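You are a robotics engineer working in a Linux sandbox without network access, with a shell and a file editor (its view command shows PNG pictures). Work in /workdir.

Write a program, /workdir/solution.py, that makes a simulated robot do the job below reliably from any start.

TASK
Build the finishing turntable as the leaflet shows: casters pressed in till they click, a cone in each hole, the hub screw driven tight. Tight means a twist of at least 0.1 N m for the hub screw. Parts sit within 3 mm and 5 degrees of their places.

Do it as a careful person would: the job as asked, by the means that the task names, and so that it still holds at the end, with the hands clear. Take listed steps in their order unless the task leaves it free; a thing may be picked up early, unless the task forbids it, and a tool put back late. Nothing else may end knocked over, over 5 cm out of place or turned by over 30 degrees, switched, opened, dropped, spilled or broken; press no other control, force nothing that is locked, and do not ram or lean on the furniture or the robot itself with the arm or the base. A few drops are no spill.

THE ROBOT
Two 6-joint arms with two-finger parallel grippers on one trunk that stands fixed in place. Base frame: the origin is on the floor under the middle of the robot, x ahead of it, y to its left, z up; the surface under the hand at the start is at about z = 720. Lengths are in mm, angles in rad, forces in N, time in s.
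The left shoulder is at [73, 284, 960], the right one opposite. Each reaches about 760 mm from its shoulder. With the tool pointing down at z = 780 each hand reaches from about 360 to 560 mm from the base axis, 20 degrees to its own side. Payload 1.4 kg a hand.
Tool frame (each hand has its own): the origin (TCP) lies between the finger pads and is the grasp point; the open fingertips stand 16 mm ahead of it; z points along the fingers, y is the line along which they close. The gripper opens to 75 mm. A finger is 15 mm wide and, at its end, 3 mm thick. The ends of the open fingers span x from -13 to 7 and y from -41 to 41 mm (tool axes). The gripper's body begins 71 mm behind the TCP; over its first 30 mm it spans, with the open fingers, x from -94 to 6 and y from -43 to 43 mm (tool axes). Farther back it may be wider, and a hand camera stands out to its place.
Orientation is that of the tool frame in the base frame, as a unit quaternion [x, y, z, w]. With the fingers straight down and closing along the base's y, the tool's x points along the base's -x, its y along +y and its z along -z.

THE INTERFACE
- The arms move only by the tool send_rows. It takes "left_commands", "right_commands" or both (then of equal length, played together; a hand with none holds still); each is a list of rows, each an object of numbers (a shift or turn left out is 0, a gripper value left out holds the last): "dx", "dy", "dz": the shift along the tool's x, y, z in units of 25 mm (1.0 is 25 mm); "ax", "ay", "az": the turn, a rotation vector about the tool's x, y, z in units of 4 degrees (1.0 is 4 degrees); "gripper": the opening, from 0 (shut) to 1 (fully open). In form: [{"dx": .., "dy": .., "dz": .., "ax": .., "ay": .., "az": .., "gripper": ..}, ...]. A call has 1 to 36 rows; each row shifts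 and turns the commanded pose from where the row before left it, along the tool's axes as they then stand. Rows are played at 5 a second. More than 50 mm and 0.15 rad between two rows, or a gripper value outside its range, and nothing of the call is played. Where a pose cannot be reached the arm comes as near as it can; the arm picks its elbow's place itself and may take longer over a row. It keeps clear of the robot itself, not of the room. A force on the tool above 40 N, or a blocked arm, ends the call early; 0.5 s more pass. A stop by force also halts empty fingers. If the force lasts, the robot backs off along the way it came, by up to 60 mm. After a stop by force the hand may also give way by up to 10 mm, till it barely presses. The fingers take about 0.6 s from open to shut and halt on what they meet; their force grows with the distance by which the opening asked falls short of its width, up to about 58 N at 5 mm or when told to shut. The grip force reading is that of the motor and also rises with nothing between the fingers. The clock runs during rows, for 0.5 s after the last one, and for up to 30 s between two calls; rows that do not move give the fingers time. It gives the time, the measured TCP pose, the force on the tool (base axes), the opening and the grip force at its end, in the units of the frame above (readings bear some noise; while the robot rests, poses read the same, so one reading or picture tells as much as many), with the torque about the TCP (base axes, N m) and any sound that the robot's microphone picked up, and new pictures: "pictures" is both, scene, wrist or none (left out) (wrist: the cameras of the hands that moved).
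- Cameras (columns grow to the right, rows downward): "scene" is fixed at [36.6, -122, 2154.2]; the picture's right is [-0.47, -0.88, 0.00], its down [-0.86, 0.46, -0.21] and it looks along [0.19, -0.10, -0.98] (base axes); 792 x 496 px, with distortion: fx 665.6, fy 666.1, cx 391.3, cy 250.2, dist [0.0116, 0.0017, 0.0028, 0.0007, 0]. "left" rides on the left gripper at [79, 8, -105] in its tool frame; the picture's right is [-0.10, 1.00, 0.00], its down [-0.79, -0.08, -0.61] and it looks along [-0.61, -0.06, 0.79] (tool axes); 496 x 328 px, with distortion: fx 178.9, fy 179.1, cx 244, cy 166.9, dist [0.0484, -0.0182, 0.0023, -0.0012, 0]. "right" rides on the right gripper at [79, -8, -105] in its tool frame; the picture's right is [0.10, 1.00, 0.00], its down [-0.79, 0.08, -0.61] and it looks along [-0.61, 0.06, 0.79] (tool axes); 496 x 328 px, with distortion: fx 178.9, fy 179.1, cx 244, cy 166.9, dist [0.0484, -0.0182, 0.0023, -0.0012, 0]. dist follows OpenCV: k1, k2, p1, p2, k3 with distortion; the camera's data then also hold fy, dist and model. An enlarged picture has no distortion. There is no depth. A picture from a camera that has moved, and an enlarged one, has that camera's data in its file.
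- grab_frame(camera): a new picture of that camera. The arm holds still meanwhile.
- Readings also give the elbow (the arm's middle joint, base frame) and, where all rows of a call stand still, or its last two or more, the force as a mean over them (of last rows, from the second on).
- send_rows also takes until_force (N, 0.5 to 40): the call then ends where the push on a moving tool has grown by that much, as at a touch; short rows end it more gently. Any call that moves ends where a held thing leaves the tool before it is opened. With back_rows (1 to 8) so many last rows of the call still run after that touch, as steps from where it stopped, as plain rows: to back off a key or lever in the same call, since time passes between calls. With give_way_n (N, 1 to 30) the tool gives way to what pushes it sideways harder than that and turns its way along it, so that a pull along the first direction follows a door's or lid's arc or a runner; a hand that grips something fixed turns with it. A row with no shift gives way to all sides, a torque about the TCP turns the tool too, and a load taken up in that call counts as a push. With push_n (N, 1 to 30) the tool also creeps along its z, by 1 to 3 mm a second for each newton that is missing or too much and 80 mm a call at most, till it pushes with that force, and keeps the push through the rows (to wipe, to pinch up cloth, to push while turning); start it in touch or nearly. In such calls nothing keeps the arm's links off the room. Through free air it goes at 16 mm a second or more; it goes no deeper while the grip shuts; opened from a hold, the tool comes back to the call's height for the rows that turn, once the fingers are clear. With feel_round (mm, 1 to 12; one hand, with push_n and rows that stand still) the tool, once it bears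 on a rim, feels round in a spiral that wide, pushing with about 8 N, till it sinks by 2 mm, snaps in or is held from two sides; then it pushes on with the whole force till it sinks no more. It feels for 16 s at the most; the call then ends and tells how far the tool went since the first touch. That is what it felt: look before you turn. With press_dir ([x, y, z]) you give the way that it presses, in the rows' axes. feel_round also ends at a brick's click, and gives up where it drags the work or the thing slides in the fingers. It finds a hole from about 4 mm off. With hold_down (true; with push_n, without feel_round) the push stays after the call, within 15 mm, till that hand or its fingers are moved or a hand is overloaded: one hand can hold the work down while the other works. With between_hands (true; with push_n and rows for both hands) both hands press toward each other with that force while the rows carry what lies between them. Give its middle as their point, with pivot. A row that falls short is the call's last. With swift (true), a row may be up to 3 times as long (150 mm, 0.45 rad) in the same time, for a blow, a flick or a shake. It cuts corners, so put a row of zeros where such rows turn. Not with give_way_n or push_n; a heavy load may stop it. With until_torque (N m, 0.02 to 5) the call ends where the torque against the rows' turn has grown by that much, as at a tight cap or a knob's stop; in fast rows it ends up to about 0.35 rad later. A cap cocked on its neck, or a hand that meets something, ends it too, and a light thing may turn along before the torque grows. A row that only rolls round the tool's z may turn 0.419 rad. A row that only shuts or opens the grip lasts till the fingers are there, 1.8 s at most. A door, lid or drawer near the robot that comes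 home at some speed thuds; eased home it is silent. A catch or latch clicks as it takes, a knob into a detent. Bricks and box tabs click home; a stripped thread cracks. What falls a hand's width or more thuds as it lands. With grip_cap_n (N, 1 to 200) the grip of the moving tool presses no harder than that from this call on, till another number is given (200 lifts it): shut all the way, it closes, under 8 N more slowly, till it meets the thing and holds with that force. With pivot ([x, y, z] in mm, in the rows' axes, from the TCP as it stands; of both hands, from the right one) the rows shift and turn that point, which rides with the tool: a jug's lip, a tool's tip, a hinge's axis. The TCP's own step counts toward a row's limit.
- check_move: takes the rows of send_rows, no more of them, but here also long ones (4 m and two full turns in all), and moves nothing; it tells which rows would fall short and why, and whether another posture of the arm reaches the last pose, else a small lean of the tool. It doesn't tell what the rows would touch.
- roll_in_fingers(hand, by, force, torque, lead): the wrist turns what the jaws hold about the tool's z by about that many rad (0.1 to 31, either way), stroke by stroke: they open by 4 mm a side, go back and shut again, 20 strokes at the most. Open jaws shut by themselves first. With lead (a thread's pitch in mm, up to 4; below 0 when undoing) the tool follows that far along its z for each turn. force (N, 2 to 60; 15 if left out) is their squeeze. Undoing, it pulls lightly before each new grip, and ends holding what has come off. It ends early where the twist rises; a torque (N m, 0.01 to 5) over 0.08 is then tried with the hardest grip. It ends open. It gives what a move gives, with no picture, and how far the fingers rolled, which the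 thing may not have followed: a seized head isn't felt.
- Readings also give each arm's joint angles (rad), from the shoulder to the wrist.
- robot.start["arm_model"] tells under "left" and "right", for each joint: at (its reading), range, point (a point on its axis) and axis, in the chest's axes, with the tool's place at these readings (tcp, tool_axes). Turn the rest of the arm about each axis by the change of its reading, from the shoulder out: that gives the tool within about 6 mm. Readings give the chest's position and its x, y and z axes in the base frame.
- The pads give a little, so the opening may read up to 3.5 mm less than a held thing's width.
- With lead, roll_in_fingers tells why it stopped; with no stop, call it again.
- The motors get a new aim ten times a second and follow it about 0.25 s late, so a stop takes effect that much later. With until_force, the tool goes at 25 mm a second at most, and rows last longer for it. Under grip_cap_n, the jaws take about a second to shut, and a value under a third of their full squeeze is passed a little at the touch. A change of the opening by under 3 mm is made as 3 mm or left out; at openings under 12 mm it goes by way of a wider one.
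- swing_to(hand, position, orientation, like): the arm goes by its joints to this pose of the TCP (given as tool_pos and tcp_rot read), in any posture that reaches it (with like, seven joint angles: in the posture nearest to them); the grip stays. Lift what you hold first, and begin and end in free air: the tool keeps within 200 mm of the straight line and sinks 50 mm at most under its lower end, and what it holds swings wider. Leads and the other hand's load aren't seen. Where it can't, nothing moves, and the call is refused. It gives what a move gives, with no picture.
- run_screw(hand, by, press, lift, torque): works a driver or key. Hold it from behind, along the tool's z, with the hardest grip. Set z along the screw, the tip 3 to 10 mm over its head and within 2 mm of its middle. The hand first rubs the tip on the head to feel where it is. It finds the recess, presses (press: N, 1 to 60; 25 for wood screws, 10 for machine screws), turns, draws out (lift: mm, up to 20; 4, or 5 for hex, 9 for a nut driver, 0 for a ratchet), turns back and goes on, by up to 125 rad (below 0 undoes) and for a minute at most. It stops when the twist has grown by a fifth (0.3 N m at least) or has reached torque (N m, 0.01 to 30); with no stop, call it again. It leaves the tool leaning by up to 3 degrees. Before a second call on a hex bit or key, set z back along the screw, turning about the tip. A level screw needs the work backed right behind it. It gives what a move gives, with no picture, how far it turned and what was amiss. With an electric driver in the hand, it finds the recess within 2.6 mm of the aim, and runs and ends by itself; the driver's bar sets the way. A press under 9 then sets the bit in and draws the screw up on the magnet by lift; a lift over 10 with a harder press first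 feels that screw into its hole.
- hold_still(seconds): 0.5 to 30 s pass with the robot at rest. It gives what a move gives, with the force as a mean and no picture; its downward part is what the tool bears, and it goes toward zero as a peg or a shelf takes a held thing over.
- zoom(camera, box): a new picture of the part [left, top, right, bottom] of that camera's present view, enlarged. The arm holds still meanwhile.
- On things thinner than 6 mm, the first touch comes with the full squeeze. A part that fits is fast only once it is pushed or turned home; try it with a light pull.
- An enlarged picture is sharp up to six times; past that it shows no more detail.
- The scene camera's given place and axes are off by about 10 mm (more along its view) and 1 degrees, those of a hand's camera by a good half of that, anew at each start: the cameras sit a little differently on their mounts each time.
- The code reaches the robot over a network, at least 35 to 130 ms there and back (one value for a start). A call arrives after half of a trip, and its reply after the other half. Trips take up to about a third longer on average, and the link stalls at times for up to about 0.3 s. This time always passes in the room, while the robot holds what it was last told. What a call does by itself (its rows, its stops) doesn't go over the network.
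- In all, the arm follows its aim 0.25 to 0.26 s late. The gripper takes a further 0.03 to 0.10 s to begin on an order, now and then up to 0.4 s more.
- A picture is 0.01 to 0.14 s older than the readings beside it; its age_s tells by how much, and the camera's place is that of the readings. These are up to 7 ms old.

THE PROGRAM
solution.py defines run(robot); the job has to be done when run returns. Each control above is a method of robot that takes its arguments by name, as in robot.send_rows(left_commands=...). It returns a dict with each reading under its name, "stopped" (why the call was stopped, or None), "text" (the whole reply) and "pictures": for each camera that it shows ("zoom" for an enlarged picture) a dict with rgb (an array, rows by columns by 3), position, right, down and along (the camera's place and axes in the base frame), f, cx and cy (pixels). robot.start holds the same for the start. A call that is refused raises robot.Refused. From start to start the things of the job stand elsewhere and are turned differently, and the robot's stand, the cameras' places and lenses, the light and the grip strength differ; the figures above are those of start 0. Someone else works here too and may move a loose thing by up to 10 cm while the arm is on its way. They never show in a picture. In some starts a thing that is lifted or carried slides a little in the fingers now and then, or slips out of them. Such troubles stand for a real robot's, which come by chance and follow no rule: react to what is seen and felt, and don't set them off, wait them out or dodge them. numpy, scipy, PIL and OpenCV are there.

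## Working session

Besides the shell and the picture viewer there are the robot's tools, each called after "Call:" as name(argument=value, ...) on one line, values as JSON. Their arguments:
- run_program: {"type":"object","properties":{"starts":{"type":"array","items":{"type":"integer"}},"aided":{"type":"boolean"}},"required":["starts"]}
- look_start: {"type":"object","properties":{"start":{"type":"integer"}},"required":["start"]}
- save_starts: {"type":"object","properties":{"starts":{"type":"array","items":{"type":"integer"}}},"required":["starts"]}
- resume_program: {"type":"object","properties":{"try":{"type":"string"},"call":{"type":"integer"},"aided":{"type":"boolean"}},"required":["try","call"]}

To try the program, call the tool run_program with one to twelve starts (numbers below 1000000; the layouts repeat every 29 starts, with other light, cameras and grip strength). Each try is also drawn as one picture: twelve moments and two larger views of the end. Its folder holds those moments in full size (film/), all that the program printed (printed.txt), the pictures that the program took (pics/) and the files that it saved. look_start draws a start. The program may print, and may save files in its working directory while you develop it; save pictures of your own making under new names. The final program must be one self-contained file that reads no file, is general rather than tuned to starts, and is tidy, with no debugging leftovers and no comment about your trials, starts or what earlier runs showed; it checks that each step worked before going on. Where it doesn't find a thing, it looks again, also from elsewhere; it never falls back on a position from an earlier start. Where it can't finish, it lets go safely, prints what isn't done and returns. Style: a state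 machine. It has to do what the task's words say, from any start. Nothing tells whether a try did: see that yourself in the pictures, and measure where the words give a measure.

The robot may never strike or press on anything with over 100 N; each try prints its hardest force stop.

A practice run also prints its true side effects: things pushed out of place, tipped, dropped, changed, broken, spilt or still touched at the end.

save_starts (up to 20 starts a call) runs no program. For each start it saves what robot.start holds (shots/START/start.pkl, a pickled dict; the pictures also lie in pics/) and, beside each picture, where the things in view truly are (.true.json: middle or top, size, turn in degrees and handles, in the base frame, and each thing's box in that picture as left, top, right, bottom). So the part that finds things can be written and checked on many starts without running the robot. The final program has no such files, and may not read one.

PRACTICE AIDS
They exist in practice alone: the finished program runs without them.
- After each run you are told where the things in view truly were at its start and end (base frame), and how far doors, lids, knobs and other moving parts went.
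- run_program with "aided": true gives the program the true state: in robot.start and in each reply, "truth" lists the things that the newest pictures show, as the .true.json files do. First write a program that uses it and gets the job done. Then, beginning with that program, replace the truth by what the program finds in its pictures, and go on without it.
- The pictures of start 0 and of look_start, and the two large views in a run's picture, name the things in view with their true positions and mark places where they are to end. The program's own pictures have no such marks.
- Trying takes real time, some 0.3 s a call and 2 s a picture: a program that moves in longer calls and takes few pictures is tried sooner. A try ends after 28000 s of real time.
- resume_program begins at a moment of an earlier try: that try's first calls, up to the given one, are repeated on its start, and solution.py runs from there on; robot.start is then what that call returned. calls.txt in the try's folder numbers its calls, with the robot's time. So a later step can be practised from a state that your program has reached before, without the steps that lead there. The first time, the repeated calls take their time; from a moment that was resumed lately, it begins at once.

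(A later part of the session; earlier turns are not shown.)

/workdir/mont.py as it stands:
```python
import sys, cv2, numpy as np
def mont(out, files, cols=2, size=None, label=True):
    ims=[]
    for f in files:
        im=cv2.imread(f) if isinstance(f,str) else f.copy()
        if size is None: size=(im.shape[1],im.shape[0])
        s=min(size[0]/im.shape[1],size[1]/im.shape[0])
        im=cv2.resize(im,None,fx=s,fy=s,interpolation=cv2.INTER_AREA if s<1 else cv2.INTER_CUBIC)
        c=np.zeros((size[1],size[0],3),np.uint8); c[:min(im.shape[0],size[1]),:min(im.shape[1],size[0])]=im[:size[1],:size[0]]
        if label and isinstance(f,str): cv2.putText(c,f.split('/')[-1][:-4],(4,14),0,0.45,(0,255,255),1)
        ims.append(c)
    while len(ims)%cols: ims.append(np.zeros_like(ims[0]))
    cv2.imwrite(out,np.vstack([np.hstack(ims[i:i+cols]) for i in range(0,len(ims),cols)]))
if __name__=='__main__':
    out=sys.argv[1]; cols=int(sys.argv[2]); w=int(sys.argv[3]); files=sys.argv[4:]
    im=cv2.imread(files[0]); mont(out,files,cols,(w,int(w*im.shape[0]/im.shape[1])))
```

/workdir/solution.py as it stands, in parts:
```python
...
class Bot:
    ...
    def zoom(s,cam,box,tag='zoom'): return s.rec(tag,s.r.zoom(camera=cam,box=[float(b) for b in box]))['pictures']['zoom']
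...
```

```bash
cd /workdir; cat runs/008*/out.txt; python3 - <<'E'
import pickle,cv2,numpy as np
from mont import mont
st,log=pickle.load(open('runs/008_start16/log.pkl','rb'))
z=[(t,r['pictures']['zoom']) for t,r,c,l in log if 'zoom' in r.get('pictures',{})]
for t,p in z:
    if t[0]=='scene': print(t,p['f'])
mont('view/a.png',[p['rgb'][:,:,::-1] for t,p in z if t[0]=='scene'],3,(528,332))
E
```

```text
('scene', 'turntable base', 0) 4657.9
('scene', 'bronze sleeve', 0) 4276.6
('scene', 'turntable platter', 0) 3829.4
('scene', 'hub washer', 0) 5244.5
('scene', 'painting cone', 0) 6658.4
('scene', 'painting cone', 115) 6508.8
('scene', 'ball caster', 0) 7905.8
('scene', 'driver') 2488.0
('scene', 'driver2') 4979.2
```

View /workdir/view/a.png

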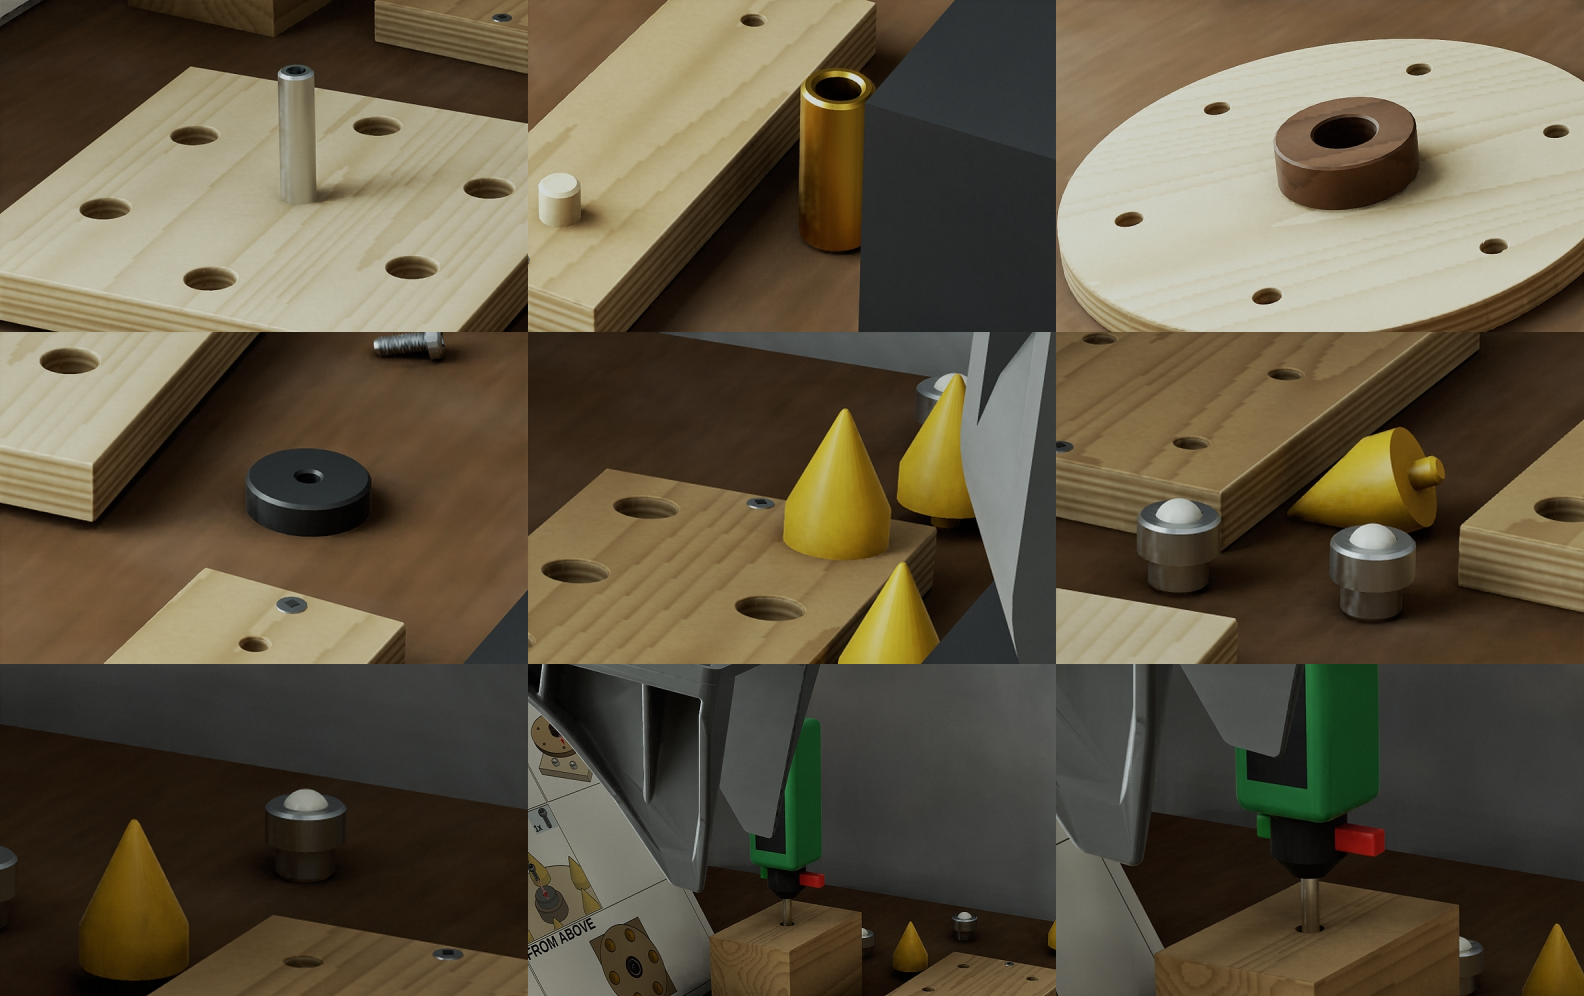

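```bash
cd /workdir; python3 - <<'E'
import pickle,cv2,numpy as np
from mont import mont
ims=[]
for s in (16,25):
    st,log=pickle.load(open(f'runs/008_start{s}/log.pkl','rb'))
    z=[(t,r['pictures']['zoom']) for t,r,c,l in log if 'zoom' in r.get('pictures',{})]
    ims+=[p['rgb'][:,:,::-1] for t,p in z if t[0]=='wrist']
    if s==25: ims+=[p['rgb'][:,:,::-1] for t,p in z if t[0]=='scene' and ('driver' in t[1] or 'washer' in t[1])]
    print([t for t,p in z if t[0]=='wrist'])
mont('view/a.png',ims,4,(400,262))
E
```

```text
[('wrist', 'turntable base', 0), ('wrist', 'painting cone', 0), ('wrist', 'ball caster', 0), ('wrist', 'turntable platter', 0), ('wrist', 'painting cone', 115), ('wrist', 'hub washer', 0), ('wrist', 'bronze sleeve', 0)]
[('wrist', 'ball caster', 0), ('wrist', 'turntable base', 0), ('wrist', 'painting cone', 0), ('wrist', 'turntable platter', 0), ('wrist', 'painting cone', 63), ('wrist', 'bronze sleeve', 0), ('wrist', 'hub washer', 180)]
```

View /workdir/view/a.png

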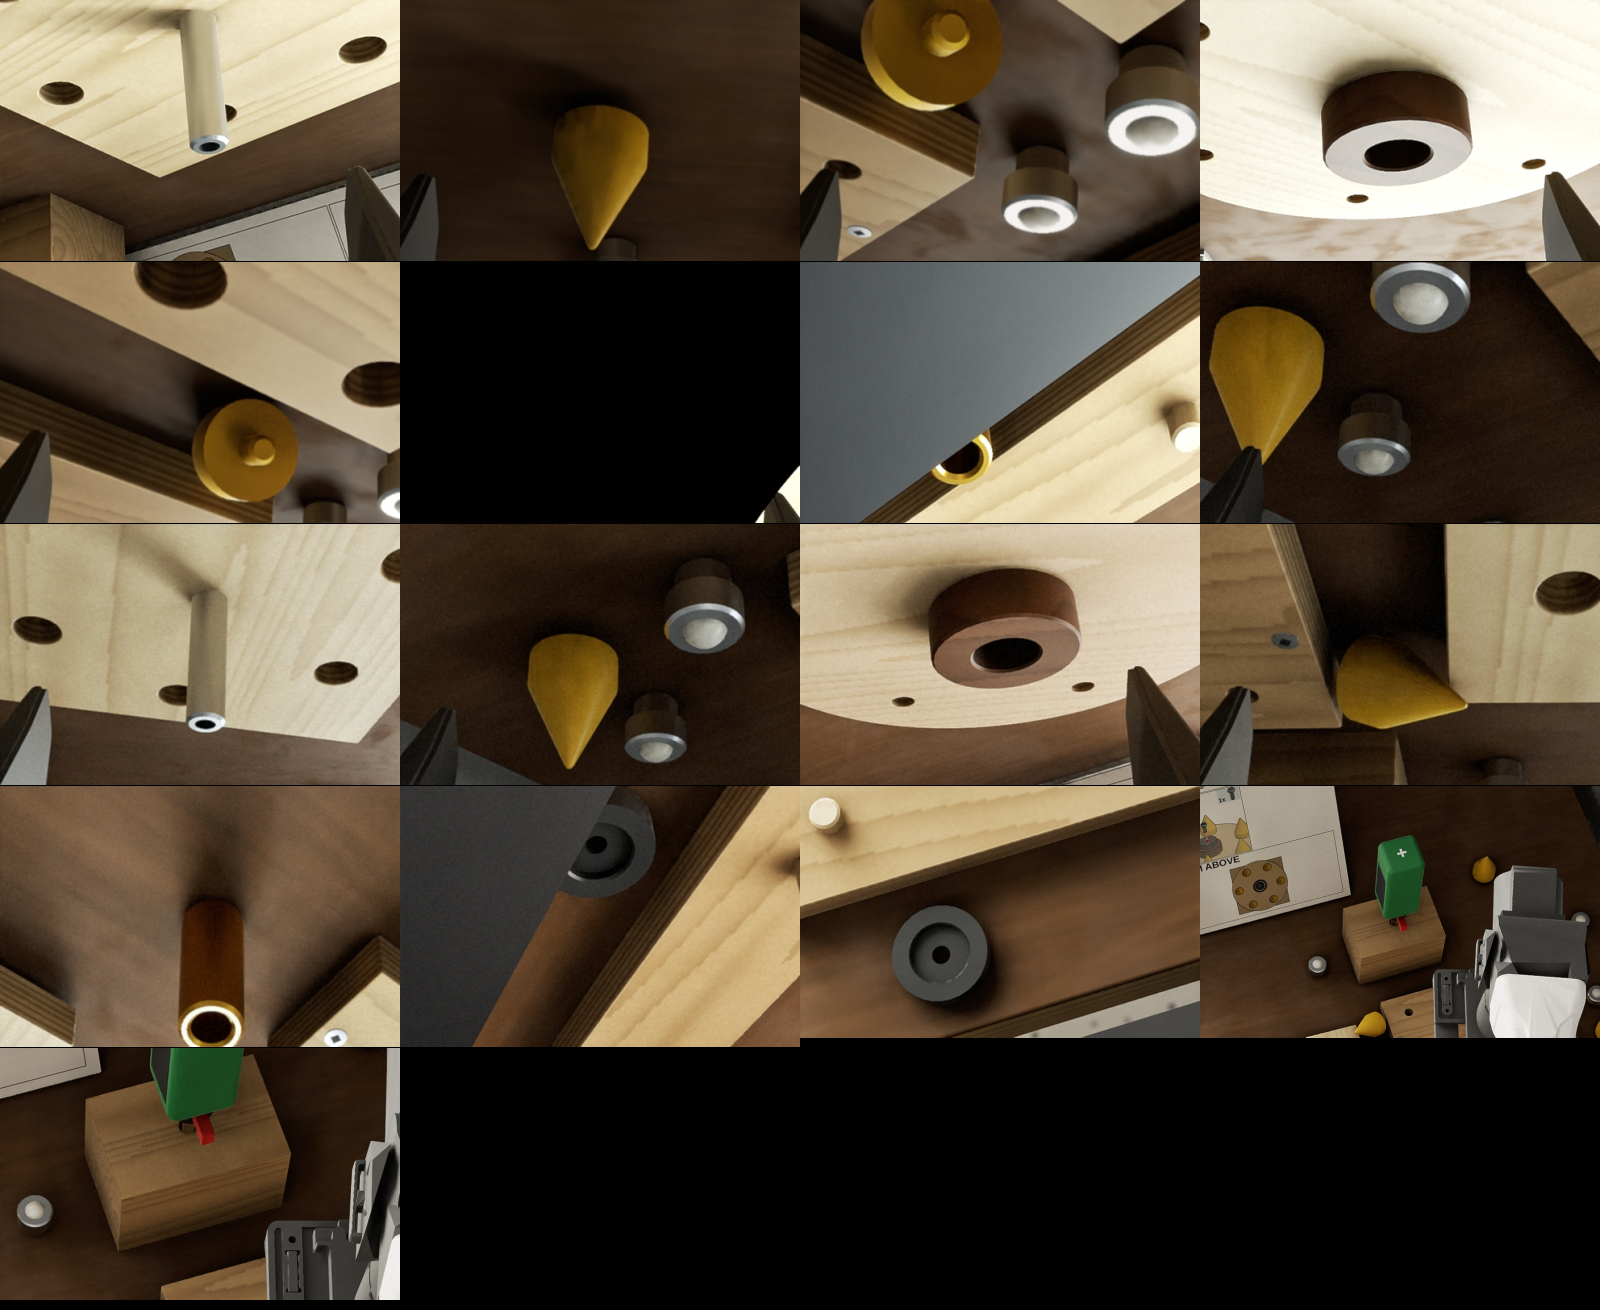

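```bash
cd /workdir; mkdir -p src
cat > src/a_geometry.py <<'E'
import cv2
import numpy as np
from scipy.spatial.transform import Rotation

cv2.setNumThreads(1)


# ---------------------------------------------------------------- poses (4 x 4, mm)

def turn(axis, angle):
    """Pose(s) turned about axis 0, 1 or 2."""
    angle = np.asarray(angle, float)
    T = np.tile(np.eye(4), angle.shape + (1, 1))
    i, j = (axis + 1) % 3, (axis + 2) % 3
    T[..., i, i] = T[..., j, j] = np.cos(angle)
    T[..., j, i] = np.sin(angle)
    T[..., i, j] = -T[..., j, i]
    return T


def shift(x=0.0, y=0.0, z=0.0):
    """Pose(s) shifted by x, y, z."""
    p = np.stack(np.broadcast_arrays(x, y, z), -1).astype(float)
    T = np.tile(np.eye(4), p.shape[:-1] + (1, 1))
    T[..., :3, 3] = p
    return T


def inverse(T):
    U = np.array(T)
    U[..., :3, :3] = np.swapaxes(T[..., :3, :3], -1, -2)
    U[..., :3, 3] = -(U[..., :3, :3] @ T[..., :3, 3:])[..., 0]
    return U


def carry(T, points):
    """Points (n x 3) taken through pose(s) T."""
    return points @ np.swapaxes(T[..., :3, :3], -1, -2) + T[..., None, :3, 3]


def place(T):
    return T[..., :3, 3]


def placed(T, position):
    U = np.array(T)
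    U[..., :3, 3] = position
    return U


def raised(T, height):
    return shift(z=height) @ T


def nudged(T, step):
    """T turned about its own origin by step[:3] and shifted by step[3:], in the outer axes."""
    U = np.array(T)
    U[:3, :3] = cv2.Rodrigues(np.array(step[:3], float))[0] @ T[:3, :3]
    U[:3, 3] += step[3:]
    return U


def step_between(A, B):
    """The step for which nudged(A, step) is B."""
    return np.r_[Rotation.from_matrix(B[:3, :3] @ A[:3, :3].T).as_rotvec(), place(B) - place(A)]


def length(v):
    return np.linalg.norm(v, axis=-1)


def unit(v):
    return v / np.maximum(length(v), 1e-9)[..., None]


def ring(radius, z, count, centre=(0.0, 0.0)):
    a = np.arange(count) * 2 * np.pi / count
    return np.c_[centre[0] + radius * np.cos(a), centre[1] + radius * np.sin(a), np.full(count, float(z))]


def tilt_of(T):
    """Angle (degrees) between the pose's z and the vertical."""
    return np.degrees(np.arccos(np.clip(T[..., 2, 2], -1, 1)))


def leaning(position, heading, tilt):
    """Pose whose z leans by tilt toward the compass heading (degrees); its y stays level."""
    return placed(turn(2, np.radians(heading)) @ turn(1, np.radians(tilt)), position)


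FINGERS_DOWN = np.diag([-1.0, 1.0, -1.0, 1.0])


def hand_pose(position, yaw, pitch):
    """Tool pose whose fingers point down and, by pitch, toward the heading yaw (degrees)."""
    return leaning(position, yaw, -np.asarray(pitch)) @ FINGERS_DOWN


# ---------------------------------------------------------------- arm kinematics

SIDES = {"left": 1.0, "right": -1.0}
SHOULDER_OUT, UPPER_ARM, FOREARM, WRIST = 20.0, 264.0, (245.0, 60.0), 74.0
WRIST_TO_TCP = np.array([44.0, 0.0, 166.25])
JOINT_LOW = np.array([-2.583, -1.535, 0.30, -1.535, 0.035, -2.059])
JOINT_HIGH = np.array([3.019, 2.059, 3.054, 1.535, 3.106, 2.059])


def shoulder(side):
    return np.array([60.0, 300.0 * side, 960.0])


def joint_frames(side, q):
    """For joint angles (... x 6): a point on each joint's axis, the axes, and the tool pose."""
    q = np.asarray(q, float)
    links = ((shift(*shoulder(side)), 2, -side, 0.0), (shift(SHOULDER_OUT), 1, 1.0, 0.0),
             (shift(z=UPPER_ARM), 1, 1.0, np.pi / 2), (shift(FOREARM[0], 0, FOREARM[1]), 1, 1.0, np.pi / 2),
             (shift(z=-WRIST), 0, side, np.pi / 2), (np.eye(4), 2, side, 0.0))
    T, points, axes = np.eye(4), [], []
    for k, (link, axis, sense, zero) in enumerate(links):
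        T = T @ link @ turn(axis, sense * (q[..., k] - zero))
        points.append(place(T))
        axes.append(sense * T[..., :3, axis])
    return np.stack(points, -2), np.stack(axes, -2), T @ FINGERS_DOWN @ shift(*WRIST_TO_TCP)


def forward(side, q):
    return joint_frames(side, q)[2]


def joints_for(side, T):
    """Elbow-up joint angles for tool pose(s) T; an arm too short for it comes out straight."""
    wrist = place(T) - T[..., :3, :3] @ WRIST_TO_TCP - shoulder(side)
    swing = np.arctan2(wrist[..., 1], wrist[..., 0])
    M = turn(2, -swing) @ T @ FINGERS_DOWN
    pitch = np.arctan2(M[..., 0, 2], M[..., 2, 2])
    out = length(wrist[..., :2]) - SHOULDER_OUT + WRIST * np.sin(pitch)
    up = wrist[..., 2] + WRIST * np.cos(pitch)
    fore = np.hypot(*FOREARM)
    cosine = np.clip((out ** 2 + up ** 2 - UPPER_ARM ** 2 - fore ** 2) / (2 * UPPER_ARM * fore), -1, 1)
    bend = np.arccos(cosine)
    lift = np.arctan2(out, up) - np.arctan2(fore * np.sin(bend), UPPER_ARM + fore * cosine)
    elbow = bend + np.arctan2(FOREARM[1], FOREARM[0])
    return np.stack([-side * swing, lift, elbow, pitch + np.pi - lift - elbow,
                     np.pi / 2 - side * np.arcsin(np.clip(M[..., 1, 2], -1, 1)),
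                     side * np.arctan2(M[..., 1, 0], M[..., 1, 1])], -1)


def joint_room(q):
    """How far (rad) the joints are from their nearest end."""
    return np.minimum(q - JOINT_LOW, JOINT_HIGH - q).min(-1)
E
mkdir -p dev; cat > dev/rec.py <<'E'


# ---- development harness
import pickle as _pk, sys as _sys, time as _time, traceback as _tb
class Recorder:
    def __init__(s, robot):
        s._r = robot; s.Refused = robot.Refused; s.start = robot.start; s.n = 0; s.t = 0.0
        s._f = open('log.pkl', 'wb'); _pk.dump(('start', {}, robot.start), s._f)
    def __getattr__(s, name):
        fn = getattr(s._r, name)
        def call(**k):
            try: r = fn(**k)
            except s.Refused as e:
                _pk.dump((name, k, str(e)), s._f); s._f.flush(); print('REFUSED', name, e); raise
            s.n += 1; s.t = r.get('time_s', s.t); s.last = r
            if 'truth' in r and r['truth']: s.truth = r['truth']
            d = dict(r)
            if 'pictures' in d: d['pictures'] = {c: dict(p, rgb=cv2.imencode('.png', p['rgb'])[1]) for c, p in r['pictures'].items()}
            _pk.dump((name, k, d), s._f); s._f.flush()
            return r
        return call
E
cat > devtools.py <<'E'
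import pickle, cv2, numpy as np, glob
from mont import mont
np.set_printoptions(precision=2,suppress=True,linewidth=200)
def source(): return '\n\n'.join(open(f).read() for f in sorted(glob.glob('/workdir/src/*.py')))
def load(run):
    out=[]
    with open(f'/workdir/runs/{run}/log.pkl','rb') as f:
        while True:
            try: n,k,r=pickle.load(f)
            except Exception: break
            if n!='start' and isinstance(r,dict):
                for p in r.get('pictures',{}).values(): p['rgb']=cv2.imdecode(p['rgb'],1)
            out.append((n,k,r))
    return out
E
python3 - <<'E'
from devtools import *
exec(source())
for side in (1,-1):
    for T in (hand_pose([370,110*side,1000],0,-8),hand_pose([370,370*side,1000],0,-8),hand_pose([500,110*side,950],0,15),hand_pose([500,370*side,950],0,15),hand_pose([330,370*side,1020],0,0)):
        q=joints_for(side,T); print(q,joint_room(q).round(2),abs(forward(side,q)-T).max().round(6))
st,log=pickle.load(open('runs/008_start16/log.pkl','rb'))
for t,r,c,l in log:
    if t[0]=='wrist': print(t,c['left'][0]-l['left_tool_pos'],l['left_contact_force'],r['pictures']['zoom']['position'])
z=[r['pictures']['zoom'] for t,r,c,l in log if t[0]=='wrist'][0]; print({k:v for k,v in z.items() if k!='rgb'})
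E
```

```text
[0.47 0.69 0.84 1.73 1.51 0.46] -0.2 0.0
[-0.18  0.49  1.17  1.62  1.6  -0.18] -0.09 0.0
[0.41 0.83 0.75 1.31 1.67 0.4 ] 0.22 0.0
[-0.16  0.63  1.11  1.15  1.53 -0.15] 0.39 0.0
[-0.22  0.2   1.44  1.5   1.57 -0.22] 0.04 0.0
[0.47 0.69 0.84 1.73 1.51 0.46] -0.2 0.0
[-0.18  0.49  1.17  1.62  1.6  -0.18] -0.09 0.0
[0.41 0.83 0.75 1.31 1.67 0.4 ] 0.22 0.0
[-0.16  0.63  1.11  1.15  1.53 -0.15] 0.39 0.0
[-0.22  0.2   1.44  1.5   1.57 -0.22] 0.04 0.0
('wrist', 'turntable base', 0) [ 1.1  -0.55 -3.54] [1.2, -0.2, 0.9] [278.5 194.8 893.5]
('wrist', 'painting cone', 0) [-1.2 -1.9 10.1] [0.2, -0.6, -1.5] [ 272.6 -314.9  861.5]
('wrist', 'ball caster', 0) [-1.7 -2.3  9.3] [0.3, 0.4, -1.7] [ 264.4 -154.7  848.8]
('wrist', 'turntable platter', 0) [-1.24  0.47 -4.04] [0.8, 1.0, 2.0] [301.  337.1 852.7]
('wrist', 'painting cone', 115) [-3.  -0.5 10.2] [0.0, -1.2, -1.6] [ 225.1 -199.6  847.5]
('wrist', 'hub washer', 0) [  0.75  -1.49 -27.94] [0.7, -0.1, 1.0] [152.  245.2 868.3]
('wrist', 'bronze sleeve', 0) [  -4.     -8.76 -152.34] [1.3, -0.2, 1.5] [  61.5  404.  1012.7]
{'position': array([278.5, 194.8, 893.5]), 'right': array([0.53, 0.85, 0.05]), 'down': array([ 0.3 , -0.24,  0.92]), 'along': array([ 0.79, -0.47, -0.38]), 'f': 935.1, 'cx': 196.4, 'cy': 299.2, 'age_s': 0.024}
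```

```bash
cd /workdir; cat > exp/e5.py <<'E'
def run(robot):
    _sys.stdout=open('out.txt','w',buffering=1)
    robot=Recorder(robot)
    try: go(robot)
    except Exception: _tb.print_exc(file=_sys.stdout)
def go(robot):
    def swing(h,T,g=None):
        q=joints_for(SIDES[h],T)
        robot.swing_to(hand=h,position=place(T).tolist(),orientation=Rotation.from_matrix(T[:3,:3]).as_quat().tolist(),like=[q[0],q[1],0,*q[2:]])
        robot.send_rows(**{h+'_commands':[{} if g is None else {'gripper':g}]*2},pictures='none')
    for h,s in SIDES.items(): swing(h,hand_pose([298,370*s,990],0,3))
    tr={t['name']:np.array(t['centre']) for t in robot.start['truth']}
    for h,s in SIDES.items():
        for x,y,z,p in ((298,370,990,3),(500,370,950,15),(500,110,950,15),(298,110,990,3)):
            swing(h,hand_pose([x,y*s,z],0,p))
            robot.zoom(camera=h,box=[120,0,368,162])
            if y>300 and s<0: robot.zoom(camera=h,box=[0,0,248,162])
        c=tr['turntable base'].copy(); c[2]=740
        if h=='left' and c[1]<-50: c=tr['turntable platter']
        az=np.degrees(np.arctan2(c[1]-300*s,c[0]-60))
        for dy,p,g in ((-55,10,0.55),(55,10,0.2),(0,32,0.9)):
            for pp in (p,p+8,p+16,p+24):
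                T=hand_pose([0,0,0],az+dy,pp); T=placed(T,c-T[:3,:3]@(np.array([-0.5,0,0.866])*310+[79,0,-105]))
                if joint_room(joints_for(s,T))>0.05 and T[2,3]>830 and T[0,3]<540: break
            else: print('none',h,dy); continue
            if T[2,3]<900 and c[1]-T[1,3]>100: T=raised(T,900-T[2,3])
            swing(h,T,g); robot.zoom(camera=h,box=[129,70,359,220])
        swing(h,hand_pose([298,370*s,990],0,3),1)
E
cat src/a_geometry.py dev/rec.py exp/e5.py > solution.py
```

```text
(no output)
```

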